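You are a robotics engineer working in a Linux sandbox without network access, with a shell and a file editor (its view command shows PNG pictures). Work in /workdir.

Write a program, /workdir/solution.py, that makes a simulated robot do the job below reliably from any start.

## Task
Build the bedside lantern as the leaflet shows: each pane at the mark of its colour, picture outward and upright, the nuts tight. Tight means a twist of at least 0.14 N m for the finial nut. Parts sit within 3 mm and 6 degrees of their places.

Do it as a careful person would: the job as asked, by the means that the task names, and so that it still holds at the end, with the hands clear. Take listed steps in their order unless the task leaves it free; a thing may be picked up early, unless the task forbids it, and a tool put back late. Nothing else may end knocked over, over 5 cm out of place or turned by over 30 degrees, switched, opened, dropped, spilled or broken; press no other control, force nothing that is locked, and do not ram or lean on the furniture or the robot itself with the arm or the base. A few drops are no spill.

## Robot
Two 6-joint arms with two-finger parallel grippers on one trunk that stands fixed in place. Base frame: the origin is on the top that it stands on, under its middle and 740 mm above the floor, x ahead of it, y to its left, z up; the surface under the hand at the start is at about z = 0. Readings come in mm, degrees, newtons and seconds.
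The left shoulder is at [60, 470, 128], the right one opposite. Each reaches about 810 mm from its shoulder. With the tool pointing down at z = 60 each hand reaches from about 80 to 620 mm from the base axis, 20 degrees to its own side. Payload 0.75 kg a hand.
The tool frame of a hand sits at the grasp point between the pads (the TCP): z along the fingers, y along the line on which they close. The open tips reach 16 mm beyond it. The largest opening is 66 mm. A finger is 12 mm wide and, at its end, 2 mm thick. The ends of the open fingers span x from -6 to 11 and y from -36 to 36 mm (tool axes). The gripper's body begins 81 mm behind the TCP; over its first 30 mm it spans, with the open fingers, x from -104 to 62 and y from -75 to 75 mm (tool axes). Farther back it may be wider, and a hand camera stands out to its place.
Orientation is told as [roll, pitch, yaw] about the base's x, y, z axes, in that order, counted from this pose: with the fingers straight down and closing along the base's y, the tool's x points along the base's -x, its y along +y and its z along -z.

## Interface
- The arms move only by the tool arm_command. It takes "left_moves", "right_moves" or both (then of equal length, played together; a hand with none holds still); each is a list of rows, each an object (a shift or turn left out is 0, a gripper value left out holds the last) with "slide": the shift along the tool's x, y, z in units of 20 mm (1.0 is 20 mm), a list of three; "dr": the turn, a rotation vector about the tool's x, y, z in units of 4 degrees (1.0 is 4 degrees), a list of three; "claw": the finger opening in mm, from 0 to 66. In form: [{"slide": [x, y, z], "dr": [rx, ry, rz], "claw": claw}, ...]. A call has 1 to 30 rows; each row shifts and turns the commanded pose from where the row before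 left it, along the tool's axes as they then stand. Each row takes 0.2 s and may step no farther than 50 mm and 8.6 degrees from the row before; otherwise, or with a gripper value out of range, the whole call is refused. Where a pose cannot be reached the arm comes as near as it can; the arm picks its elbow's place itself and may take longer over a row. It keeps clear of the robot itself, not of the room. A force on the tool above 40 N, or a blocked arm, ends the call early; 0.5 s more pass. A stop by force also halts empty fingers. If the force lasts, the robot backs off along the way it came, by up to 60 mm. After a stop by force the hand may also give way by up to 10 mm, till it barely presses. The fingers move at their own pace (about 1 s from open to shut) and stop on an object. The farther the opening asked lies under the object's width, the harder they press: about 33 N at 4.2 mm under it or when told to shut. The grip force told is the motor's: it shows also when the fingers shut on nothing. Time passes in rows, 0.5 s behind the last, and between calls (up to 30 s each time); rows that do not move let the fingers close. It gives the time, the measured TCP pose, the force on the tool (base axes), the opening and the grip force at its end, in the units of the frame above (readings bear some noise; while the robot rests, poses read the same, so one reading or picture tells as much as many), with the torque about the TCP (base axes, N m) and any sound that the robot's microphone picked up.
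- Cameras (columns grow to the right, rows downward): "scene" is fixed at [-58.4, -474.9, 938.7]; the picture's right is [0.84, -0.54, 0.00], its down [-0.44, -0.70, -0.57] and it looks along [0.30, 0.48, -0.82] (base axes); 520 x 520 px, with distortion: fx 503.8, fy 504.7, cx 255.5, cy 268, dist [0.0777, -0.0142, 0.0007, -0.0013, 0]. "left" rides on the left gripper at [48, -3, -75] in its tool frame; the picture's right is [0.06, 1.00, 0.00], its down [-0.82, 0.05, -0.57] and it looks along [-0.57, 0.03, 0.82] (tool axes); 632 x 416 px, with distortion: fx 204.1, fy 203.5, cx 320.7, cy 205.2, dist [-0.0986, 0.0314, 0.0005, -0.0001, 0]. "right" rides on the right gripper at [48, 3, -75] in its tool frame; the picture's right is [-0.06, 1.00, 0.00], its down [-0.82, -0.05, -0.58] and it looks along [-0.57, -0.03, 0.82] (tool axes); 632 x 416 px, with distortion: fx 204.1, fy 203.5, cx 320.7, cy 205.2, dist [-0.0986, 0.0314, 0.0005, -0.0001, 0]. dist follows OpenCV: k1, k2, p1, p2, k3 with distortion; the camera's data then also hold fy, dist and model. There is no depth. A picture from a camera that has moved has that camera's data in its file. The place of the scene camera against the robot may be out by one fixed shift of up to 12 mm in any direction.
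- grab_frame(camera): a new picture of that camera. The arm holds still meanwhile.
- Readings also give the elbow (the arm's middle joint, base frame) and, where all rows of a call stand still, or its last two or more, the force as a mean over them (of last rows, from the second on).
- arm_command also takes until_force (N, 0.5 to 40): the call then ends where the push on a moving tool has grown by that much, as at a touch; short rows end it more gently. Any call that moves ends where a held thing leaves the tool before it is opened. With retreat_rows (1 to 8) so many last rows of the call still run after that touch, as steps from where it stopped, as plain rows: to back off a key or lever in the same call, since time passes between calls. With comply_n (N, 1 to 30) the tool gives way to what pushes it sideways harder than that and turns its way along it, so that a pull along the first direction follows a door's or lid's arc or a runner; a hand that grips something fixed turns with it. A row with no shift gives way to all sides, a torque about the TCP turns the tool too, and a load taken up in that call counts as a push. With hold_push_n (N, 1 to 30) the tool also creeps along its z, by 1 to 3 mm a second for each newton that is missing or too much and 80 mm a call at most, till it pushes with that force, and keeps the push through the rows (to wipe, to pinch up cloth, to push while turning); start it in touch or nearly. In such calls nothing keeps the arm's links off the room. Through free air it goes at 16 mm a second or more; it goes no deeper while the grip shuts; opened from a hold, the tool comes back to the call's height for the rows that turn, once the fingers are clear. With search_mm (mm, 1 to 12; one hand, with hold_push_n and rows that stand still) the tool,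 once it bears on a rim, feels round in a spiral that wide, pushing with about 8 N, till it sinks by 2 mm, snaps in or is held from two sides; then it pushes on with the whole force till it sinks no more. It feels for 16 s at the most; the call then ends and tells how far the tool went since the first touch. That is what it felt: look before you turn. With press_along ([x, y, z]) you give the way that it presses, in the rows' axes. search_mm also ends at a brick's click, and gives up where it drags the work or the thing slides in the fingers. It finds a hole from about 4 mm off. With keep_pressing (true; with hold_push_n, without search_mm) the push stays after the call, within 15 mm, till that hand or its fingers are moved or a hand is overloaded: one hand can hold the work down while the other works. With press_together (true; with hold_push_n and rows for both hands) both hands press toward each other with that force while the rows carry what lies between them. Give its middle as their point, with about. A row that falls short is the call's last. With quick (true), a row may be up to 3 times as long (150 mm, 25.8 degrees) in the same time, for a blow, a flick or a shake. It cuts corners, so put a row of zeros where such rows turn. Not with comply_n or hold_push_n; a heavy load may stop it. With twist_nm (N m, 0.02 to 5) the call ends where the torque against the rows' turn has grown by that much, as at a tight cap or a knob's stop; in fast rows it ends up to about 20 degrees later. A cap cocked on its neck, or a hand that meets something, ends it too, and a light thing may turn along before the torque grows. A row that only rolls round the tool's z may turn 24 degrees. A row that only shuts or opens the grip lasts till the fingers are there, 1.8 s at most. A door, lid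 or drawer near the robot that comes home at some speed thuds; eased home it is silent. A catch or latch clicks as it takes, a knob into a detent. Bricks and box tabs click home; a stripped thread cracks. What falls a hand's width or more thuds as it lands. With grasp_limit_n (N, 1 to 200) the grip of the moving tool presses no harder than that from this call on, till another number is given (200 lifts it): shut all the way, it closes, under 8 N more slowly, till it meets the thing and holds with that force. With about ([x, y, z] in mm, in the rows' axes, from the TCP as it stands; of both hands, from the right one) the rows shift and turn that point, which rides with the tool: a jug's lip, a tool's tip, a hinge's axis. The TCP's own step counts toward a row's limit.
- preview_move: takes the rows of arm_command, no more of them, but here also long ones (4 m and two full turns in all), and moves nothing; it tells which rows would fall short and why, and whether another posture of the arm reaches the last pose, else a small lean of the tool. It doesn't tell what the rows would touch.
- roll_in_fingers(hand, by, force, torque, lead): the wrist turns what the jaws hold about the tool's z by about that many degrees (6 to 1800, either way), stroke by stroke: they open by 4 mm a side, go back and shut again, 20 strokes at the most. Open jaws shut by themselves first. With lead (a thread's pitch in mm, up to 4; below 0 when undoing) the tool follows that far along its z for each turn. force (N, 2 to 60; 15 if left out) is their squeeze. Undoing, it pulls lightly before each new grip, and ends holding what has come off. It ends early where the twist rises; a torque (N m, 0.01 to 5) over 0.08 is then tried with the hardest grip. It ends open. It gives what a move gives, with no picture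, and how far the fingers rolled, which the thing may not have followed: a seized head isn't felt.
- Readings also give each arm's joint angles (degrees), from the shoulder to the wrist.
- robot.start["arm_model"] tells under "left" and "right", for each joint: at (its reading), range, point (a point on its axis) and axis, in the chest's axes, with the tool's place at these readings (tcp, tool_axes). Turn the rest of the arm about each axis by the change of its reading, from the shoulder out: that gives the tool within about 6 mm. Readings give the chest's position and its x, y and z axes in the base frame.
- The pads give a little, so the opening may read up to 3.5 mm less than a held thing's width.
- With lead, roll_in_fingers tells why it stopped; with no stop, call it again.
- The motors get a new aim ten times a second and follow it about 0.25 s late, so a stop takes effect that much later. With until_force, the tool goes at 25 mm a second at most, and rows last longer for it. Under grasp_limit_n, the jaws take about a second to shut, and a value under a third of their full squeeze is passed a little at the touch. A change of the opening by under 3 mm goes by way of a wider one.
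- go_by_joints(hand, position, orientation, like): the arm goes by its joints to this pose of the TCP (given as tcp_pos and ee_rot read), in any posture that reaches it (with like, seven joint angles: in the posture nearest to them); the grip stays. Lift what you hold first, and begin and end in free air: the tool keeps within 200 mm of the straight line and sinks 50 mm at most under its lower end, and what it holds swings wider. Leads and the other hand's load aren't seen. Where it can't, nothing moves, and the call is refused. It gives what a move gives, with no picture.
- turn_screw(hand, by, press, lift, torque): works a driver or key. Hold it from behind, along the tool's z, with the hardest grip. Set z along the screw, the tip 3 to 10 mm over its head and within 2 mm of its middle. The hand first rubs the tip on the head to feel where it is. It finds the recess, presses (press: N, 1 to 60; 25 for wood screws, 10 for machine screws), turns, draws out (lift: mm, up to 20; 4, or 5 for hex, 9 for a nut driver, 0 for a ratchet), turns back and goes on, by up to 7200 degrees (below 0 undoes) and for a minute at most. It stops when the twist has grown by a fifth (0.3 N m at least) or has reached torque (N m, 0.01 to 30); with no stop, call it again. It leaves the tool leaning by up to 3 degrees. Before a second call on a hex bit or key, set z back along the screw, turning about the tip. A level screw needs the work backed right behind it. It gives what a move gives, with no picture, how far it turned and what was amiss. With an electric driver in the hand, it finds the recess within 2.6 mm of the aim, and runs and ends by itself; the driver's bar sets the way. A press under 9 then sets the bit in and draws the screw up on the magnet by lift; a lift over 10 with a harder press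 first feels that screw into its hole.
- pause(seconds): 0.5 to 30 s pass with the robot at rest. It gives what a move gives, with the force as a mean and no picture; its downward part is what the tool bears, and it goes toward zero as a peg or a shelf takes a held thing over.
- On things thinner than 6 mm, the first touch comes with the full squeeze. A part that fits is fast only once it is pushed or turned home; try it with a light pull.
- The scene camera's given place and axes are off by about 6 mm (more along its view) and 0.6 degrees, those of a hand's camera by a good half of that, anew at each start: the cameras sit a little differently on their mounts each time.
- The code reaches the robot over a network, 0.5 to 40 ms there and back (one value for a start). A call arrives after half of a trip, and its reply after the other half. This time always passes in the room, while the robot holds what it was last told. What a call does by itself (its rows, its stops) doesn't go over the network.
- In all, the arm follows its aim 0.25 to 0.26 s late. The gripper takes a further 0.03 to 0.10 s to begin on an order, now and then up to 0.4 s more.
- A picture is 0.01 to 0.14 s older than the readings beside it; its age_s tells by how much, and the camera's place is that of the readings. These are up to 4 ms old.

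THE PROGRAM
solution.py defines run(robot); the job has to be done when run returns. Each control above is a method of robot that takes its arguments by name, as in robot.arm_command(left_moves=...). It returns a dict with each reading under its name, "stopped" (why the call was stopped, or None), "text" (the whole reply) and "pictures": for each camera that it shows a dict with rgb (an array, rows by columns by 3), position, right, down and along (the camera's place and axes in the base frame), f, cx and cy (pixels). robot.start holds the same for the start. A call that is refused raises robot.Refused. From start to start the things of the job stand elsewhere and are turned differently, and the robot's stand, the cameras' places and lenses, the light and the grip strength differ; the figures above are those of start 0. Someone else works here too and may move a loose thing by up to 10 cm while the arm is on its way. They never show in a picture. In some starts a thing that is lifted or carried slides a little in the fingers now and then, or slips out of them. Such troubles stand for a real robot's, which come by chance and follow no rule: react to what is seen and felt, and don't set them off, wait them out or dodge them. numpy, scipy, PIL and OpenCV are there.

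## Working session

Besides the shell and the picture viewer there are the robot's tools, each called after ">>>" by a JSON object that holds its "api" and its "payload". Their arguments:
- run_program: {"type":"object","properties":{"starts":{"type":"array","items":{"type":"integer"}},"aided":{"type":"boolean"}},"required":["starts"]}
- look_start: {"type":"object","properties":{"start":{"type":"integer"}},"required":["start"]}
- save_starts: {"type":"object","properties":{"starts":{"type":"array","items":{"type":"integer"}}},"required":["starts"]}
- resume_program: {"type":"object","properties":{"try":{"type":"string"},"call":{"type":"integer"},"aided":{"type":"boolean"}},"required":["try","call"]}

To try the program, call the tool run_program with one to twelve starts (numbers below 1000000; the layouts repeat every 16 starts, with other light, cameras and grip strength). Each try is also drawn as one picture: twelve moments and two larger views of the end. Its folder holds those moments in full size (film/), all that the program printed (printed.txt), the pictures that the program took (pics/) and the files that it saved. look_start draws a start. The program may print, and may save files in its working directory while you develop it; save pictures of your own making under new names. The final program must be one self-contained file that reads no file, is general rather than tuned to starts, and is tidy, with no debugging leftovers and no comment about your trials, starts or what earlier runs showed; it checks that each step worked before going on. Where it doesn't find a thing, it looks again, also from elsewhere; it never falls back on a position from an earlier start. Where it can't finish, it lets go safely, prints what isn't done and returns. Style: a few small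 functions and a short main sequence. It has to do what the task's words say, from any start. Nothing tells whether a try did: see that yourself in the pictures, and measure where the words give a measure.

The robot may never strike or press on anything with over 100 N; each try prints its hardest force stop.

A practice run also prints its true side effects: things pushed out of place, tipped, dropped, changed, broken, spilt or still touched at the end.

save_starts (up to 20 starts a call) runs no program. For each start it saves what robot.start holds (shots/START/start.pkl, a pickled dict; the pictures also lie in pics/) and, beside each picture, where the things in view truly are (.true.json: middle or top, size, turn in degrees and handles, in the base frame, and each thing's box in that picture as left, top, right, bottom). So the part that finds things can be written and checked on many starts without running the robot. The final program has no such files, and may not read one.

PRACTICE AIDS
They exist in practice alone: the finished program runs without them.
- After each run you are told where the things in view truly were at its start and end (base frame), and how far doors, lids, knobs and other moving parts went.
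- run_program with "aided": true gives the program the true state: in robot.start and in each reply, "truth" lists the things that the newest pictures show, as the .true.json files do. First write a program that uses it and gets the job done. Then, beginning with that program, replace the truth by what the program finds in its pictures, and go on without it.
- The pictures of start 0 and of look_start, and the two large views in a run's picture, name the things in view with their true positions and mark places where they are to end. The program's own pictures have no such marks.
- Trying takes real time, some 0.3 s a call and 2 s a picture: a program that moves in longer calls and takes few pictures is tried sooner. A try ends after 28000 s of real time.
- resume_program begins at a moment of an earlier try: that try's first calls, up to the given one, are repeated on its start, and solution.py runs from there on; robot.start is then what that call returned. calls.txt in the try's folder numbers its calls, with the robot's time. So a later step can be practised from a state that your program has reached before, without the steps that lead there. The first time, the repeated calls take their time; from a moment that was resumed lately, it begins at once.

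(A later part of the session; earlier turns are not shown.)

```bash
cd /workdir && cat src/e_look.py src/f_plan.py
```

```text
# ---------------------------------------------------------------- looking

def look(photo, things=None):
    """Updates the estimate from a photo. Gives the share of edges found for each thing in view."""
    eye, scene = photo.eye[:3, 3], photo.arm.scene
    things = things or [thing for thing in scene.things if thing.parent not in scene.things and thing.shape.radius > 50]
    ranges = {thing: norm(thing.world[:3, 3] - eye) / thing.shape.radius for thing in things}
    with photo.recalled():
        found = {thing: scene.measure(photo, thing) for thing in sorted(things, key=ranges.get) if ranges[thing] < 28}
    return {thing: share for thing, share in found.items() if share is not None}


PLAY_OF_BASE = {0: np.zeros(6), 0.04: (3, 3, 0.5, 0.7, 0.7, 2), 0.08: (7, 7, 1, 1.5, 1.5, 4), 0.16: (15, 15, 1, 1.5, 1.5, 10)}


def track(photo, base):
    """Measures the base, which may have slid or tipped as far as a better fit makes up for. Tells if it is seen."""
    scene, edges, best = base.scene, base.scene.visible_edges(photo, base, base.world), (0.5, np.zeros(6))
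    with photo.recalled():
        frame, cov = inv(photo.eye) @ base.world, scene.relation(photo.arm.camera, base)[1]
        for handicap, slack in PLAY_OF_BASE.items():
            if len(edges) > 120 and best[0] + handicap < 0.87:
                best = max(best, (fit_edges(photo, frame, edges, cov + spread(slack))[2] - handicap, slack), key=first)
        base.loosen(best[1])
        return (scene.measure(photo, base, edges, 0.5) or 0) >= 0.5


def measure_mount(photo):
    """Finds the camera's place on the gripper from the outline of the open fingers."""
    shares = np.linspace(0.05, 0.95, 12)[:, None]
    edges = np.vstack([np.stack([finger[a] + shares * (finger[b] - finger[a]), 0 * shares + (finger[b] - finger[a]) / 12], 1)
                       for finger in fingers(photo.gap) for a, b in ((0, 2), (1, 3), (0, 1))])
    return photo.arm.scene.measure(photo, photo.arm.tool, edges, 0.6)


def gaze(arm, target, azimuth, dip, distance, roll=0):
    """The tool pose at which the camera sees the target in the free part of its picture."""
    turn = pointing((0, 0, 0), azimuth, 90 - dip)
    eye = target - distance * turn[:3, 2]
    turn = turn @ pose(turn=roll * Z) @ pose(turn=10 * Y)
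    return shifted(turn, eye - turn[:3, :3] @ arm.camera.local[:3, 3])


def best_fit(photo, thing, guesses, slack):
    """Fits the thing from each of several poses. Gives the largest share of edges found, and that fit's pose."""
    eye, fits = photo.eye, [(0, guesses[0])]
    for guess in guesses:
        edges = thing.scene.visible_edges(photo, thing, guess)
        if len(edges) >= 12:
            step, _, found = fit_edges(photo, inv(eye) @ guess, edges, spread(slack))
            fits.append((found, nudged(guess, step)))
    return max(fits, key=first)


# ---------------------------------------------------------------- finding things by their colours

CELL = 3
GRID = np.stack(np.meshgrid(np.arange(-60, 680, CELL), np.arange(-560, 640, CELL), 0, indexing="ij"), -1)[:, :, 0]
MARKS = ("green", "blue", "red", "yellow")
COLOURS = {  # hue, its tolerance, least saturation, least and greatest brightness against the surroundings
    "green": (112, 30, 0.25, 0.25, 9), "blue": (218, 25, 0.2, 0.25, 9), "red": (5, 12, 0.5, 0.6, 9),
    "yellow": (44, 10, 0.55, 0.7, 9), "wood": (16, 16, 0.22, 0.08, 0.85), "brass": (41, 9, 0.55, 0.15, 9)}

POSTS_IN_JIG = [pose((-120, 140 + 66 * k, BOARD_TOP)) for k in range(4)]
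PANES_IN_JIG = [pose((x, y, BOARD_TOP), -1.5 * Y) @ pose(turn=180 * Z) for x in (-20, 100) for y in (170, 305)]
FRAME_IN_JIG = pose((65, -205, 21))
RACKS = Shape([moved(place, box((-8, -45, 0), (8, 45, 16))) for place in PANES_IN_JIG]
              + [moved(FRAME_IN_JIG, box((-75, -75, -12), (75, 75, -6)))], spacing=20)
POST_PLACES = np.array([place[:3, 3] for place in POSTS_IN_JIG])

PATTERNS = {  # colour, height, weight, and the points where to look for it
    BASE: [(colour, BOARD_TOP + BASE_TOP, weight, moved(pose(turn=90 * k * Z), points)) for k, colour in enumerate(MARKS)
           for weight, points in ((0.25, box((68, -15, 0), (72, 15, 0))[::2]), (-0.25, [(45, 0, 0), (95, 0, 0)]))],
    BOARD: [("wood", 29, 0.5, circle(57, 0, 8, FRAME_IN_JIG[:2, 3])), ("wood", 29, -0.25, circle(12, 0, 4, FRAME_IN_JIG[:2, 3])),
            ("wood", 29, -0.25, circle(105, 0, 8, FRAME_IN_JIG[:2, 3])),
            ("wood", 110, 0.5, POST_PLACES), ("wood", 110, -0.5, POST_PLACES + 33 * Y)],
    ROOF: [("wood", 16, 0.6, circle(42, 0, 4)), ("wood", 16, -0.6, circle(62, 0, 8)), ("brass", 40, 0.5, circle(3, 0, 4))],
    CANDLE: [("white", 38, 2, circle(11, 0, 8)), ("white", 38, -2, circle(34, 0, 12))],
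    FRAME: [("wood", 20, 1, circle(57, 0, 8)), ("wood", 20, -0.5, circle(12, 0, 4)), ("wood", 20, -0.5, circle(105, 0, 8))],
    POST: [("wood", height, weight, circle(radius, 0, 4)) for height in (60, 110) for weight, radius in ((0.5, 4), (-0.5, 30))],
    NUT: [("brass", 15, 1, circle(4, 0, 4)), ("brass", 15, -1, circle(24, 0, 8))],
    "lying post": [("wood", 24, 1, [(x, 0, 0) for x in range(-48, 49, 16)]), ("wood", 24, -0.6, box((-40, -30, 0), (40, 30, 0))),
                   ("wood", 24, -0.4, [(-78, 0, 0), (78, 0, 0)])],
}
PATTERN_YAWS = {BASE: range(0, 360, 6), BOARD: range(-10, 11, 2), ROOF: range(0, 90, 10), FRAME: range(0, 90, 6),
                "lying post": range(0, 180, 6)}


def coloured(photo, colour):
    """How much each pixel has of this colour."""
    hue, saturation, value = cv2.split(cv2.cvtColor(photo.rgb.astype(np.float32), cv2.COLOR_RGB2HSV))
    value = value / np.percentile(value[photo.free > 0], 80)
    if colour == "white":
        return np.float32(value * (1 - saturation)).clip(0.5)
    middle, tolerance, least, darkest, brightest = COLOURS[colour]
    return np.float32((abs((hue - middle + 180) % 360 - 180) < tolerance) & (saturation > least)
                      & (darkest < value) & (value < brightest))


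def plan_view(photos, colour, height):
    """For each cell of the grid, how much of this colour the photos show at this height over it."""
    total, views = 0.03 * (colour == "white"), 0.05
    for photo in photos:
        points = moved(inv(photo.eye), GRID + height * Z)
        weight = photo.shows(points) * np.minimum(1, (380 / norm(points, axis=-1)) ** 3)
        total += weight * cv2.remap(coloured(photo, colour), np.float32(photo.pixels(points)), None, cv2.INTER_LINEAR)
        views += weight
    view = np.float32(total / views)
    return cv2.GaussianBlur(cv2.dilate(view, np.ones((3, 3))) if colour in MARKS else view, (0, 0), 0.8)


def spot(photos, shape, penalty=0, level=0):
    """The score and the pose on the table, or at a level over it, at which a shape's pattern of colours fits best."""
    keys = {(colour, height) for colour, height, _, _ in PATTERNS[shape]}
    views = {(colour, height): plan_view(photos, colour, height + level) for colour, height in keys}
    options = []
    for yaw in PATTERN_YAWS.get(shape, [0]):
        score = sum(weight / len(points) * np.roll(views[colour, height], -cells, (0, 1))
                    for colour, height, weight, points in PATTERNS[shape]
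                    for cells in (moved(pose(turn=yaw * Z), points)[:, :2] / CELL).round().astype(int)) - penalty
        cell = np.unravel_index(score.argmax(), score.shape)
        options.append((score[cell], pose(GRID[cell] + level * Z, yaw * Z)))
    return max(options, key=first)


def taken(scene, sought=None, height=20):
    """The cells of the grid on which other things stand."""
    placed = [(thing.shape, thing.world) for thing in scene.things if sought not in (thing, thing.parent)] + scene.fixtures
    return sum(shape.distances(moved(inv(place), GRID + height * Z)) < (14 if shape is NUT else 10) for shape, place in placed) > 0


def on_floor(scene, place):
    return shifted(place, scene.floor(place[:3, 3]) * Z)


# ---------------------------------------------------------------- taking stock

SURVEY = (  # for the right arm: the point looked at, azimuth, dip, distance and roll
    (280, 20, 65, 50, 380, 0), (280, 20, 90, 45, 380, 60), (280, 20, 45, 48, 380, 80), (280, 10, 42, 55, 380, 0),
    (280, 20, 65, 42, 400, -70), (280, 20, 95, 50, 380, -50), (280, -40, 65, 65, 330, 0), (140, -60, 100, 65, 340, 0),
    (420, -230, 30, 65, 330, 0), (430, -400, 5, 65, 330, 0), (250, -330, 40, 85, 320, 0))
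PANE_HUES = {"green": 90, "blue": 200, "red": 22, "yellow": 47}


def survey(arms):
    """Photos of the whole table from both hands."""
    photos = []
    for arm in arms:
        arm.other.park()
        for x, y, azimuth, dip, distance, roll in SURVEY:
            with contextlib.suppress(Mishap):
                arm.travel(gaze(arm, (x, -arm.side * y, 20), -arm.side * azimuth, dip, distance, -arm.side * roll), 66)
                photos.append(arm.photo())
                measure_mount(photos[-1])
    return photos


def find_base(photos, base):
    """Finds the base by its four marks, and ties each photo that shows it well to it."""
    sightings = sorted(((*spot([photo], BASE), photo) for photo in photos), key=first, reverse=True)
    base.put(base.scene.table, shifted(sightings[0][1], BOARD_TOP * Z), (40, 40, 3, 2, 2, 10))
    tied = 0
    for _, rough, photo in sightings[:16]:
        found, frame = best_fit(photo, base, [shifted(rough, BOARD_TOP * Z)], (6, 6, 12, 3, 3, 3))
        if found > 0.65:
            base.scene.hint(photo, base, frame, (2, 2, 3, 1, 1, 1))
            look(photo)
            tied += 1
    return tied >= 2


def pane_hue(photos, pane):
    """The usual hue along the border of a pane's face."""
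    face = np.array([(0, y, z) for y in (-38, 38) for z in range(35, 110, 10)] + [(0, y, 105) for y in range(-30, 31, 10)])
    pixels = []
    for photo in photos:
        points, eye = moved(pane.world, face), photo.eye
        for other in pane.scene.things:
            if other is not pane:
                points = points[~other.shape.hides(moved(inv(other.world), points), moved(inv(other.world), eye[:3, 3]))]
        points = moved(inv(eye), points)
        columns, rows = photo.pixels(points[photo.shows(points)]).round().astype(int).T
        pixels += list(photo.rgb[rows, columns])
    return np.median((cv2.cvtColor(np.float32([pixels]), cv2.COLOR_RGB2HSV)[0, :, 0] + 40) % 360) - 40


def find_jig(photos, scene):
    """Finds the board on which the posts, the panes and the top frame stand ready, and tells the panes apart."""
    score, board = spot(photos, BOARD)
    if score < 0.4:
        raise Failure("the posts and the top frame are not to be seen")
    jig = Node(scene, scene.table, board, (4, 4, 0.3, 0.05, 0.05, 1))
    posts = [Node(scene, jig, place, (1, 1, 0.3, 0.3, 0.3, 1), POST, "post") for place in POSTS_IN_JIG]
    panes = [Node(scene, jig, place, (1, 1, 0.3, 0.3, 1, 1), PANE, "pane") for place in PANES_IN_JIG]
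    frame = Node(scene, jig, FRAME_IN_JIG, (1, 1, 0.3, 0.3, 0.3, 1), FRAME, "top frame")
    for part in posts + panes:
        part.depth = 16
    for photo in photos:
        look(photo)
    scene.board = jig.world
    scene.fixtures += [(shape, jig.world) for shape in (BOARD, RACKS, LEAFLET)]
    hues = {pane: pane_hue(photos, pane) for pane in panes}
    panes = min(itertools.permutations(panes),
                key=lambda order: sum((hues[pane] - PANE_HUES[colour]) ** 2 for pane, colour in zip(order, MARKS)))
    for pane, colour in zip(panes, MARKS):
        pane.name = colour + " pane"
    return posts, panes, frame


def find_loose(photos, scene, shape, name):
    return Node(scene, scene.table, on_floor(scene, spot(photos, shape, taken(scene))[1]), ASKEW, shape, name)


def photos_of(arm, target, distance):
    """Photos of a point from up to three sides."""
    outward, photos = heading(target - arm.root[:3, 3]), []
    for turn in (-50, 50, 0):
        for share, back, dip in itertools.product((1, 0.5), (0, 50, 120), (50, 65, 35, 80) if turn else (70, 55, 40, 85)):
            view = gaze(arm, target, outward + turn * share, dip, distance + back)
            if arm.reaches(view) and arm.clearance(arm.solve(view), 66, alone=True) > 20:
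                arm.travel(view, 66)
                photos.append(arm.photo())
                break
    return photos


def joint_fit(photos, thing, frame, cov, least_seen=0):
    """Fits the thing to several photos at once. Gives the share of edges found in each that shows it, and the pose."""
    for scale in (1, 0.6, 0.3):
        views = [(photo, inv(photo.eye) @ frame, thing.scene.visible_edges(photo, thing, frame)) for photo in photos]
        views = [view for view in views if len(view[2]) >= max(12, least_seen)]
        if views:
            frame = nudged(frame, coarse_step(views, cov * scale ** 2))
    return [best_fit(view[0], thing, [frame], (0.6, 0.6, 0.6, 0.3, 0.3, 0.3))[0] for view in views], frame


def lying(height, lean, middle):
    return [pose(height * Z, yaw * Z) @ pose(turn=lean * Y) @ pose(-middle * Z) for yaw in range(0, 360, 20)]


SNUG, LEVEL, ASKEW = (0.6, 0.6, 0.6, 0.5, 0.5, 0.5), (3, 3, 3, 0.3, 0.3, 6), (5, 5, 5, 7, 7, 6)
TURNED = [pose(turn=yaw * Z) for yaw in range(0, 90, 15)]
STANDING = {CANDLE: [pose()], NUT: [pose()], ROOF: TURNED, FRAME: TURNED, POST: TURNED}
FALLEN = {CANDLE: lying(19, 90, 20), NUT: lying(10, 116, 9), POST: lying(11, 90, 60)}


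def fit_at(photos, thing, guess):
    """Tries the ways in which the thing may stand or lie at this place. Gives the best one's score, pose and slack."""
    shape, fits = thing.shape, []
    ground = pose((*moved(guess, shape.middle)[:2], moved(guess, shape.points)[:, 2].min()))
    standing = [ground @ attitude for attitude in STANDING.get(shape, ())]
    fallen = [ground @ attitude for attitude in FALLEN.get(shape, ())]
    others = [(other.shape, other.world) for other in thing.scene.things if other.shape is shape and other is not thing]
    for frames, slack, bonus in (([guess, *standing, *fallen], ASKEW, 0), (standing, LEVEL, 0.07)):
        for shares, frame in (joint_fit(photos, thing, frame, spread(slack), shape.radius / 2) for frame in frames):
            possible = len(shares) > 1 and gap_among([(shape, frame)], others) > -3
            fits.append((np.mean(shares) + bonus if possible else 0, frame, slack))
    return max(fits, key=first)


def whereabouts(photos, thing, barred):
    """Poses at which the photos suggest that a thing has got to: on the table or, for a nut, on the top frame."""
    scene = thing.scene
    patterns = [POST, "lying post"] if thing.shape is POST else [thing.shape] if thing.shape in PATTERNS else []
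    places = [on_floor(scene, spot(photos, pattern, barred | taken(scene, thing))[1]) for pattern in patterns]
    for frame in (other.world for other in scene.things if other.shape is FRAME and thing.shape is NUT):
        level = frame[2, 3] + FRAME_HEIGHT
        beyond = FRAME.distances(moved(inv(frame), GRID + level * Z)) > 2
        score, place = spot(photos, NUT, barred | beyond | taken(scene, thing, level + 12), level - BOARD_TOP / 2)
        places += [shifted(place, BOARD_TOP / 2 * Z)] * int(score > 0.3)
    return places


def inspect(arms, thing):
    """Looks closely at the thing's supposed place and around it, and finds how it stands or lies. Tells if it is there."""
    scene, middle = thing.scene, moved(thing.world, thing.shape.middle)
    arm = min(arms, key=lambda arm: arm.range_to(pose(middle)))
    photos = photos_of(arm, middle, 150 + thing.shape.radius)
    for photo in photos if thing.parent.shape is BASE else ():
        track(photo, thing.parent)
    found, frame, slack = fit_at(photos, thing, thing.world)
    doubtful = found < (0.55 if thing.parent.shape is BASE else 0.85)
    for place in whereabouts(photos, thing, norm((GRID - middle)[..., :2], axis=-1) > 130) if doubtful else ():
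        spotted = fit_at(photos, thing, place)
        if spotted[0] > found + 0.07:
            found, frame, slack = spotted
    if found < 0.52:
        return False
    if norm(frame[:3, 3] - thing.world[:3, 3]) > 7:
        thing.parent, thing.depth = scene.table, 0
    thing.put(thing.parent, inv(thing.parent.world) @ frame, np.divide(slack, 3), thing.depth)
    for photo in photos:
        look(photo, [thing])
    return True


def locate(arms, thing):
    """Finds the thing where it is supposed to be or, failing that, anywhere on the table."""
    if inspect(arms, thing):
        return
    photos, barred = survey(arms), np.zeros(GRID.shape[:2], bool)
    for _ in range(3):
        for place in whereabouts(photos, thing, barred):
            thing.put(thing.scene.table, place, ASKEW)
            if inspect(arms, thing):
                return
            barred |= norm((GRID - place[:3, 3])[..., :2], axis=-1) < 30
    raise Failure(f"the {thing.name} is not to be found")


# ---------------------------------------------------------------- planning how to carry a part

PAD, HOVER, REGRIP = np.array([3, 0, 11]), 35, 90


class Grasp:
    """A way to hold a part: the tool's pose in the part's frame, and the width between the fingers."""

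    def __init__(self, point, yaw, lean, width, cost=0, pad=PAD, roll=0):
        self.tool = pointing(point, yaw, lean) @ pose(turn=roll * Z) @ pose(-pad)
        self.width, self.opening, self.cost = width, width + 16, abs(lean) + cost


def leans(*angles):
    return [sign * angle for angle in angles for sign in (1, -1)]


GRASPS = {
    POST: [Grasp((0, 0, 85), 0, lean, 22) for lean in (0, *leans(10, 20, 30, 40), 50)],
    PANE: [Grasp((0, aside, 85), yaw, lean, 3, abs(aside))
           for yaw in (90, 270) for lean in (0, *leans(10, 20, 30, 40)) for aside in (0, 15, -15)],
    FRAME: [Grasp((54.5, 0, 3), yaw, lean, 41) for yaw in (90, 270) for lean in (0, *leans(10, 20, 30))],
    NUT: [Grasp((0, 0, 9), 0, 0, 19.5, pad=9.5 * Z),
          *(Grasp((0, 0, 8.5), 0, lean, 19.5, pad=PAD + 2 * Z) for lean in leans(20, 40, 70, 90, 116, 140))],
    CANDLE: [Grasp((0, 0, 18), 0, 0, 38), *(Grasp((0, 0, 21), 0, lean, 38) for lean in leans(20, 40, 50, 70, 115)),
             *(Grasp((0, 0, 14), 0, lean, 38) for lean in leans(80, 90)),
             *(Grasp((0, 0, 6), 0, lean, 38, 40, PAD + 3 * Z) for lean in leans(90)),
             *(Grasp((0, 0, 19), 0, 90, 38, 60, PAD + 13 * Z, roll) for roll in leans(90))],
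    ROOF: [Grasp((0, 0, 35), yaw, lean, 12) for yaw in range(0, 90, 15) for lean in (0, *leans(15, 30))],
}
SYMMETRY = {POST: 4, PANE: 1, FRAME: 4, NUT: 24, CANDLE: 24, ROOF: 4}


class Place:
    """A pose on a parent where a part can rest. For `depth` above it the part is guided."""

    def __init__(self, parent, local, depth=0, plumb=False):
        self.parent, self.local, self.depth, self.plumb = parent, local, depth, plumb

    def above(self, height, aside=0):
        return self.parent.world @ shifted(self.local, height * Z + aside)

    def offset(self, thing):
        return moved(inv(self.parent.world), thing.world[:3, 3]) - self.local[:3, 3]

    def has(self, thing):
        return np.all(abs(self.offset(thing) + 2 * Z) < (3, 3, 4.5)) and tilt(inv(self.above(0)) @ thing.world) < (3 if thing.shape.radius > 40 else 8)

    def turned(self, angle):
        return Place(self.parent, self.local @ pose(turn=angle * Z), self.depth, self.plumb)


def strain(arm, tool):
    """How awkward a pose is for the arm; infinite if it is out of reach."""
    angles = arm.solve(tool)
    room = np.minimum(angles - LOWEST, HIGHEST - angles)
    return np.inf if room.min() < 0 else np.clip((20, 20, 30, 100, 15, 80) - room, 0, None) @ (1, 1, 1.2, 0.3, 1, 0.2)


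def height_over_pads(shape, place, tool):
    return moved(place, shape.points)[:, 2].max() - moved(tool, PAD)[2]


def easiest_hold(thing, arm, grasp, place):
    """The least effort of holding the thing at a place, and the place turned as the part's symmetry allows for that."""
    options, best = [], (np.inf, place)
    for angle in range(0, 360, 360 // SYMMETRY[thing.shape]) if not (place.plumb and grasp.cost) else ():
        turned = place.turned(angle)
        low = turned.above(0) @ grasp.tool
        effort = strain(arm, low)
        if effort < np.inf:
            top = shifted(low, (max(place.depth, height_over_pads(thing.shape, turned.above(0), low)) + HOVER) * Z)
            unwound = 0.6 * (arm.solve(top)[5] - LOWEST[5]) if place.plumb and thing.shape is NUT else 0
            options.append((effort + strain(arm, top) + unwound, turned, low, top))
    for effort, turned, low, top in sorted(options, key=first):
        if effort >= best[0]:
            break
        tips, *body = arm.body(arm.solve(low), grasp.opening)
        body += arm.body(arm.solve(top), grasp.opening) + arm.body(arm.solve(between(low, top, 0.5)), grasp.opening)[1:]
        if ((leeway := thing.scene.clearance([tips], [thing])) > -3 and (room := thing.scene.clearance(body, [thing])) > -1
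                and gap_among(body, arm.other.body(arm.other.solve(arm.other.home), 66)) > 48):
            best = min(best, (effort + np.clip((1 - leeway, 18 - room, 5 - room), 0, None) @ (40, 6, 60), turned), key=first)
    return best


def plan(arms, thing, seat, stops, failed):
    """Arm, grasp, start and end of the first leg of the easiest way to the seat, by way of two stops at most."""
    hold = functools.lru_cache(None)(functools.partial(easiest_hold, thing))
    start, ends = Place(thing.parent, thing.local, thing.depth), [(0, seat)]
    ways = list(itertools.product(arms, GRASPS[thing.shape]))

    def onward(way):
        best = (np.inf, None)
        for rest, end in ends:
            if rest < best[0]:
                best = min(best, (rest + hold(*way, end)[0], end), key=first)
        return best[0] + way[1].cost + 30 * failed.count(way), best[1]

    legs = [(np.inf,)]
    for stage in range(3):
        for way in ways:
            if hold(*way, start)[0] < np.inf:
                effort, end = onward(way)
                legs.append((effort + hold(*way, start)[0] + REGRIP * stage, way, end))
        if stage == 2 or min(legs, key=first)[0] < REGRIP * (stage + 1.3):
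            break
        rests = [(rest, way) for way in ways if (rest := onward(way)[0]) < np.inf]
        ends = sorted(((min(rest + hold(*way, stop)[0] for rest, way in rests), stop) for stop in stops if rests), key=first)
    if min(legs, key=first)[0] == np.inf:
        raise Failure(f"no arm can bring the {thing.name} to its place")
    _, way, end = min(legs, key=first)
    return (*way, hold(*way, start)[1], hold(*way, end)[1], end is seat)


def free_spots(thing):
    """Places on the board and the table where the thing can be set down for a new grip."""
    scene, room, spots = thing.scene, thing.shape.radius + 12, []
    others = [(other.shape, inv(other.world)) for other in scene.things if other is not thing]
    others += [(shape, inv(place)) for shape, place in scene.fixtures if shape not in (TABLE, BOARD)]
    for column, row in itertools.product(range(3, 12), range(-9, 10)) if thing.shape is not PANE else ():
        point = np.array([40 * column, 40 * row, 25])
        if (scene.floor(point, room) == scene.floor(point, -room)
                and all(shape.distances(moved(frame, point)) > room for shape, frame in others)):
            ground = pose((*point[:2], scene.floor(point) + 1))
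            fallen = FALLEN.get(thing.shape, [])[::3] if tilt(thing.world) > 60 and column % 2 and row % 2 else []
            spots += [Place(scene.table, ground @ attitude) for attitude in (pose(), *fallen)]
    return spots
```

```bash
cd /workdir && cat devtools.py && cat tools/lg.sh && cat tools/strokes.py && cat /tmp/var.py
```

```text
import sys,pickle,json,time,glob,traceback
sys.path[:0]=['/workdir','/workdir/tools']
import main as M
from main import *
np.set_printoptions(suppress=True,linewidth=200,precision=2)
def draw(photo,things,sc=2,flip=True):
    s=photo.arm.scene; im=cv2.resize((255*(photo.rgb/255.)**.7).astype(np.uint8)[...,::-1],None,fx=sc,fy=sc,interpolation=cv2.INTER_CUBIC); eye=photo.eye
    for t in things:
        E=s.visible_edges(photo,t,t.world)
        for u in photo.pixels(moved(inv(eye)@t.world,E[:,0])): cv2.circle(im,tuple(np.int32(((u+.5)*sc-.5)*16)),10,(0,255,0),-1,cv2.LINE_AA,4)
    return im[::-1,::-1].copy() if flip else im
class Fake:
    def __init__(s,i): s.start=pickle.load(open(f'/workdir/shots/{i}/start.pkl','rb'))
def sd(scene,a,b):
    e=inv(adjoint(a.world))@(a.twists()-b.twists()); return np.sqrt(np.diag(e@scene.cov@e.T))
VARY=True; TRUTH={}; RECORD=[None]; VARIANTS=[]
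class Rec:
    """counts calls, so that a state can be saved for resume_program"""
    def __init__(s,robot,n=0): s.__dict__['r']=robot; s.__dict__['n']=[n]
    def __getattr__(s,k):
        if k in('start','Refused'): return getattr(s.r,k)
        def call(**kw):
            s.n[0]+=1; r=getattr(s.r,k)(**kw)
            if RECORD[0]: pickle.dump((k,kw,{a:b if a!='pictures' else {c:{e:f for e,f in d.items() if e!='rgb'} for c,d in b.items()} for a,b in r.items() if a not in('truth','text')}),RECORD[0]); RECORD[0].flush()
            if k=='grab_frame' and r.get('truth'): TRUTH['now']=r['truth']
            if k=='go_by_joints': log(s.n[0],'  go_by_joints',kw['hand'],r['stopped'],'clock',r['clock'])
            return r
        return call
SHAPES={v:k for k,v in vars(M).items() if isinstance(v,Shape)}
def shape_named(n): return getattr(M,n) if isinstance(n,str) else jaws(n)
def save(name,robot,state):
    import copyreg
    copyreg.pickle(Rec,lambda o:(int,()))
    copyreg.pickle(Shape,lambda o:(shape_named,(SHAPES.get(o,66),)))
    for a in state['arms']: a.reply={k:v for k,v in a.reply.items() if k!='pictures'}
    pickle.dump(dict(state,n=robot.n[0]),open(name+'.pkl','wb')); log('saved',name,'at call',robot.n[0])
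def load(path,robot=None):
    st=pickle.load(open(path,'rb'))
    for a in st['arms']: a.robot=robot
    if robot: robot.n[0]=st['n']
    return st
LOG=[None]
def log(*a):
    if LOG[0] is None: LOG[0]=open('log.txt','w')
    print(*a,file=LOG[0],flush=True)
def f1(v,n=1): return '['+' '.join(f'{x:.{n}f}' for x in v)+']'
def true_of(t):
    c=moved(t.world,t.shape.middle); T=[x for x in TRUTH.get('now',()) if x['name'].endswith(t.name.split()[-1])]
    if not T: return ''
    x=min(T,key=lambda x:norm(x['centre']-c)); return f"true{f1(x['centre'],0)}y{x.get('yaw')}t{x.get('tilt')} d{f1(x['centre']-c,0)}"
def hook(robot,st,pictures=True):
    look0,carry0,plan0,play0,inspect0,site0,bring0=M.look,M.move_along,M.plan,M.Arm.play,M.inspect,M.work_site,M.bring
    def look(photo,things=None):
        sc=photo.arm.scene; before={t:inv(photo.eye)@t.world for t in sc.things}; r=look0(photo,things)
        log(robot.n[0],' look',photo.arm.name[0],*[f"{t.name.replace(' pane','')}:{v:.2f}/{norm(unpose(inv(before[t])@inv(photo.eye)@t.world)[:3]):.1f}" for t,v in r.items()])
        if pictures and 'parts' in st: cv2.imwrite(f'o{robot.n[0]:04d}{photo.arm.name[0]}.jpg',draw(photo,list(r)),[cv2.IMWRITE_JPEG_QUALITY,80])
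        return r
    def carry(arm,thing,place,h):
        r=carry0(arm,thing,place,h); log(robot.n[0],'  along',round(h,1),'at',f1(place.offset(thing)),f1(unpose(inv(place.above(0))@thing.world)[3:]),'F',f1(arm.force,0),'gap',arm.gap,arm.reply['stopped'] or ''); return r
    def plan(arms,t,*a,**k):
        t0=time.process_time(); r=plan0(arms,t,*a,**k); lean=round(tilt(r[1].tool@pose(turn=180*Y)))*np.sign(r[1].tool[2,0])
        log(robot.n[0],'PLAN',t.name,f1(t.world[:3,3],0),r[0].name,'lean',lean,'effort',[round(easiest_hold(t,r[0],r[1],p)[0]) for p in r[2:4]],'to',f1(r[3].above(0)[:3,3],0),'last' if r[4] else 'STOP',round(time.process_time()-t0,1),'s'); return r
    def inspect(arms,t):
        r=inspect0(arms,t); log(robot.n[0],'INSPECT',t.name,r,f1(t.world[:3,3]),'tilt',round(tilt(t.world)),true_of(t)); return r
    def site(arms,b):
        r=site0(arms,b); log('SITE',f1(r),'from',f1(unpose(b.world))); return r
    def bring(arms,base,t,*a,**k):
        r=bring0(arms,base,t,*a,**k); st['done']=st.get('done',0)+1; log(robot.n[0],'DONE',t.name,'t',arms[0].reply['clock'],'cpu',round(time.process_time()),'base',f1(unpose(base.world))); save('s%02d'%st['done'],robot,st); return r
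    J=open('joints.txt','w')
    def play(arm,path,*a,**k):
        a0,q0=arm.aim,arm.joints.angles; r=play0(arm,path,*a,**k)
        print(robot.n[0],arm.name[0],len(path),f"{arm.reply['clock']:.1f}",'d',f1(arm.aim-a0,2),'lead',f1(arm.aim-arm.joints.angles,2),'q',f1(arm.joints.angles,0),'p',f1(arm.tool.world[:3,3]),'F',f1(arm.force,0),'M',f1(arm.reply[arm.name+'_moment'],2),'gap',arm.gap,arm.reply[arm.name+'_grip_force'],*[l for l in arm.reply['text'].split('\n') if not l.startswith(('left_','right_','clock','chest','left joints','right joints','stops so far'))],file=J,flush=True)
        if not r: log(robot.n[0],'STOPPED',arm.name,arm.reply['stopped'])
        return r
    M.look,M.move_along,M.plan,M.Arm.play,M.inspect,M.work_site,M.bring=look,carry,plan,play,inspect,site,bring
    for n in ('take_hold','set_down','release','watch','check_hold','tighten','slide_base','back_off','new_stroke'):
        def wrap(f,n=n):
            def g(arm,*a,**k):
                try: r=f(arm,*a,**k)
                except Failure as e: log(robot.n[0],'MISHAP in',n,e); raise
                t=a[0]; log(robot.n[0],n.upper(),arm.name[0],'t',arm.reply['clock'],'gap',arm.gap,f1(arm.tool.world[:3,3]),*(['ecc',f1(moved(inv(arm.tool.world)@t.world,(0,0,12))),'lean',f1((inv(arm.tool.world)@t.world)[:2,2]/RAD),'rod',f1(t.world[:2,3]),'yaw %.1f'%unpose(t.parent.world)[5]] if n=='new_stroke' else []),*((f1(unpose(t.local@t.grasp.tool if t.parent is arm.tool else t.local)),true_of(t)) if isinstance(t,Node) else ())); return r
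            return g
        setattr(M,n,wrap(getattr(M,n)))
    insert0,steer0,wiggle0=M.insert,M.Arm.steer,M.Arm.wiggle
    def insert(arm,t,place,aside):
        log(robot.n[0],'INSERT',t.name,arm.name[0],'aside',f1(aside)); r=insert0(arm,t,place,aside)
        log(robot.n[0],'INSERTED' if r else 'NOTIN',t.name,'depth',place.depth,'at',f1(place.offset(t)),f1(unpose(inv(place.above(0))@t.world)[3:]),true_of(t)); return r
    def steer(arm,local,target,*a):
        n=robot.n[0]; steer0(arm,local,target,*a); log(robot.n[0],'  steer',robot.n[0]-n,'moves, left',f1(unpose(inv(target)@arm.tool.world@local)))
    def wiggle(arm):
        wiggle0(arm); log(robot.n[0],'  WIGGLE F',f1(arm.force,0))
    M.insert,M.Arm.steer,M.Arm.wiggle=insert,steer,wiggle
    track0,thread0,tighten0=M.track,M.on_thread,M.tighten
    def track(photo,base):
        b=base.world; m0=M.Scene.measure; got=[]
        M.Scene.measure=lambda *a,**k:got.append(m0(*a,**k)) or got[-1]
        r=track0(photo,base); M.Scene.measure=m0
        log(robot.n[0],' track',photo.arm.name[0],'%.2f'%(got[0] or 0),f1(unpose(inv(b)@base.world)),'tilt %.1f'%tilt(base.world))
        if pictures and (not r or sys._getframe(1).f_code.co_name!='<listcomp>' and sys._getframe(1).f_code.co_name!='observe'): cv2.imwrite(f't{robot.n[0]:04d}{photo.arm.name[0]}.jpg',draw(photo,[base]),[cv2.IMWRITE_JPEG_QUALITY,80])
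        return r
    def on_thread(arm,seat,touch):
        r=thread0(arm,seat,touch); log(robot.n[0],'THREAD',r,'rise %.1f'%((arm.tool.world-arm.tool_at(touch))[:3,3]@seat.parent.world[:3,2]),'F',f1(arm.force,0)); return r
    def tighten(arm,nut,seat):
        log(robot.n[0],'VARIANT',round(arm.squeeze),0); return tighten0(arm,nut,seat)
    turn0=M.turn_nut; cnt=[int(abs(robot.start['left_tcp_pos'][0])*10)]; cur=[None]
    def turn_nut(arm,nut,base,thread):
        cnt[0]+=1; v=cnt[0]%3; y0=M.YIELDING
        if VARY: M.QUICK=(320,45,45)[v]; M.YIELDING=np.array(((0,0,0,0,0,0),(0,0,0,0,1,0),(1,0,0,1,1,0))[v])
        n=robot.n[0]; r=turn0(arm,nut,base,thread); M.YIELDING=y0
        log(robot.n[0],'TURN','v',v,'x',cur[0],'from',n,'thread %.2f -> %.2f twist %.3f'%(thread,*r))
        if VARY: cur[0]=(0.9,2.5)[(cnt[0]//3+1)%2]; M.RUNNING_GRIP=pose((cur[0],0,9))
        return r
    M.turn_nut=turn_nut
    M.track,M.on_thread,M.tighten=track,on_thread,tighten
    stock0=M.take_stock
    def take_stock(arms):
        st['arms']=arms; r=stock0(arms); st['base'],st['parts']=r; log(robot.n[0],'STOCK',*[t.name+f1(t.world[:3,3],0) for t in arms[0].scene.things]); save('s00',robot,st); return r
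    M.take_stock=take_stock
@contextlib.contextmanager
def guard(robot,st):
    try: yield
    except Exception as e:
        tb=e.__traceback__; loc={}
        while tb:
            loc.update({k:v for k,v in tb.tb_frame.f_locals.items() if isinstance(v,(np.ndarray,Node,Arm,Grasp,Place,float))}); tb=tb.tb_next
        log(traceback.format_exc()); print('CRASH',repr(e)); save('crash',robot,dict(st,loc=loc))
def explain(a,way,claw=66):
    sc=a.scene; held=a.held
    for p,q_ in zip(way,way[1:]):
      for q in np.linspace(p,q_,6):
        body=a.body(q,claw); body+=[(t.shape,body[0][1]@t.local) for t in held]
        obs=[(t.shape,t.world,t.name) for t in sc.things if t not in held]+[(*f,SHAPES[f[0]]) for i,f in enumerate(sc.fixtures)]+[(*b,'other') for b in a.other.body(a.other.joints.angles,a.other.gap)]
        g=sorted((round(gap_between(*b,*o[:2])),i,o[2]) for o in obs for i,b in enumerate(body))
        print(f1(body[0][1][:3,3],0),f1(q,0),g[:3])
def full(robot):
    RECORD[0]=open('replies.pkl','wb'); pickle.dump(robot.start,RECORD[0]); open('main_copy.txt','w').write(open('/workdir/main.py').read())
    robot=Rec(robot); st={}; hook(robot,st)
    with guard(robot,st): M.run(robot)
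    log('END',robot.n[0],'cpu',round(time.process_time()))
#!/bin/bash
# lg.sh run from to [grep -v pattern]
awk -v a=$2 -v b=$3 '$1>=a && $1<=b' /workdir/runs/$1/log.txt | grep -v "${4:-zzzz}" | sed 's/post:[0-9./]* \?//g; s/candle:[0-9./]* \?//; s/ gap [0-9.]* $//; s/  */ /g; s/-0\.0/0/g' | cut -c1-160
import sys,re,numpy as np
def rows(d):
    for l in open(d+'/joints.txt'):
        a=l.split(); v=[np.array(x.split(),float) for x in re.findall(r'\[([-\d. ]*)\]',l)[:6]]
        g=l.split('gap')[1].split()
        yield dict(n=int(a[0]),arm=a[1],rows=int(a[2]),t=float(a[3]),d=v[0],lead=v[1],q=v[2],p=v[3],F=v[4],M=v[5],gap=float(g[0]),grip=float(g[1]))
if __name__=='__main__':
  R=list(rows(sys.argv[1])); lo,hi=(int(sys.argv[2]),int(sys.argv[3])) if len(sys.argv)>2 else (0,1e9)
  i=0
  while i<len(R):
    r=R[i]; roll=lambda r:abs(r['d'][:5]).max()<.011 and r['d'][5]>1
    if roll(r) and lo<=r['n']<=hi:
        j=i
        while j<len(R) and roll(R[j]): j+=1
        S=R[i:j]; Mz=[s['M'][2] for s in S]; nx=R[min(j+1,len(R)-1)]
        print(r['n'],r['arm'],len(S),'p0',r['p'].round(),'dp',(S[-1]['p']-r['p']).round(1),'Fz %.0f..%.0f'%(r['F'][2],S[-1]['F'][2]),'gap %.1f..%.1f'%(min(s['gap'] for s in S),max(s['gap'] for s in S)),'Mz med %.2f max %.2f'%(np.median(Mz),max(Mz)),'last',*Mz[-4:],'back',(nx['p']-S[-1]['p']).round())
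        i=j
    else: i+=1
import sys,glob,re; sys.path[:0]=['/workdir/tools']
from strokes import *
import collections
S=collections.defaultdict(list)
for d in sorted(glob.glob(f'/workdir/runs/{sys.argv[1]}_start*')):
    R=list(rows(d)); v=None; prev=None; n0=None; out=[]
    for l in open(d+'/log.txt'):
        a=l.split()
        if len(a)<2: continue
        if a[1]=='VARIANT': v=(a[2],a[3]); prev=None; n0=int(a[0]); k=0; mv=0; mx=0; first=None
        elif a[1]=='NEW_STROKE':
            rod=np.array(re.search(r'rod \[(.*?)\]',l)[1].split(),float); yaw=float(re.search(r'yaw (\S+)',l)[1]); k+=1
            if prev is not None and k<=7:
                S[v].append((np.linalg.norm(rod-prev[0]),abs(yaw-prev[1]))); 
            if first is None: first=(rod,yaw)
            prev=(rod,yaw)
        elif v and (a[1]=='TIGHTEN' or 'MISHAP in tighten' in l):
            rr=[r for r in R if n0<r['n']<=int(a[0]) and abs(r['d'][:5]).max()<.011 and r['d'][5]>1]
            if rr and prev: print(d[23:],n0,v,rr[0]['arm'],'grip %.0f'%np.median([r['grip'] for r in rr]),'strokes',k,'drift %.0f mm %.0f deg'%(np.linalg.norm(prev[0]-first[0]),prev[1]-first[1]),'Fz %.0f'%np.median([r['F'][2] for r in rr]),'zmin %.1f'%min(r['p'][2] for r in rr),'OK' if a[1]=='TIGHTEN' else 'FAIL',*['%d'%round(100*r['M'][2]) for r in rr[-7:]],'gap',*[r['gap'] for r in rr[-4:]])
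            v=None
for v,x in S.items(): x=np.array(x); print(v,len(x),'mean',x.mean(0).round(2),'med',np.median(x,0).round(2),'p90',np.percentile(x,90,0).round(1))
```

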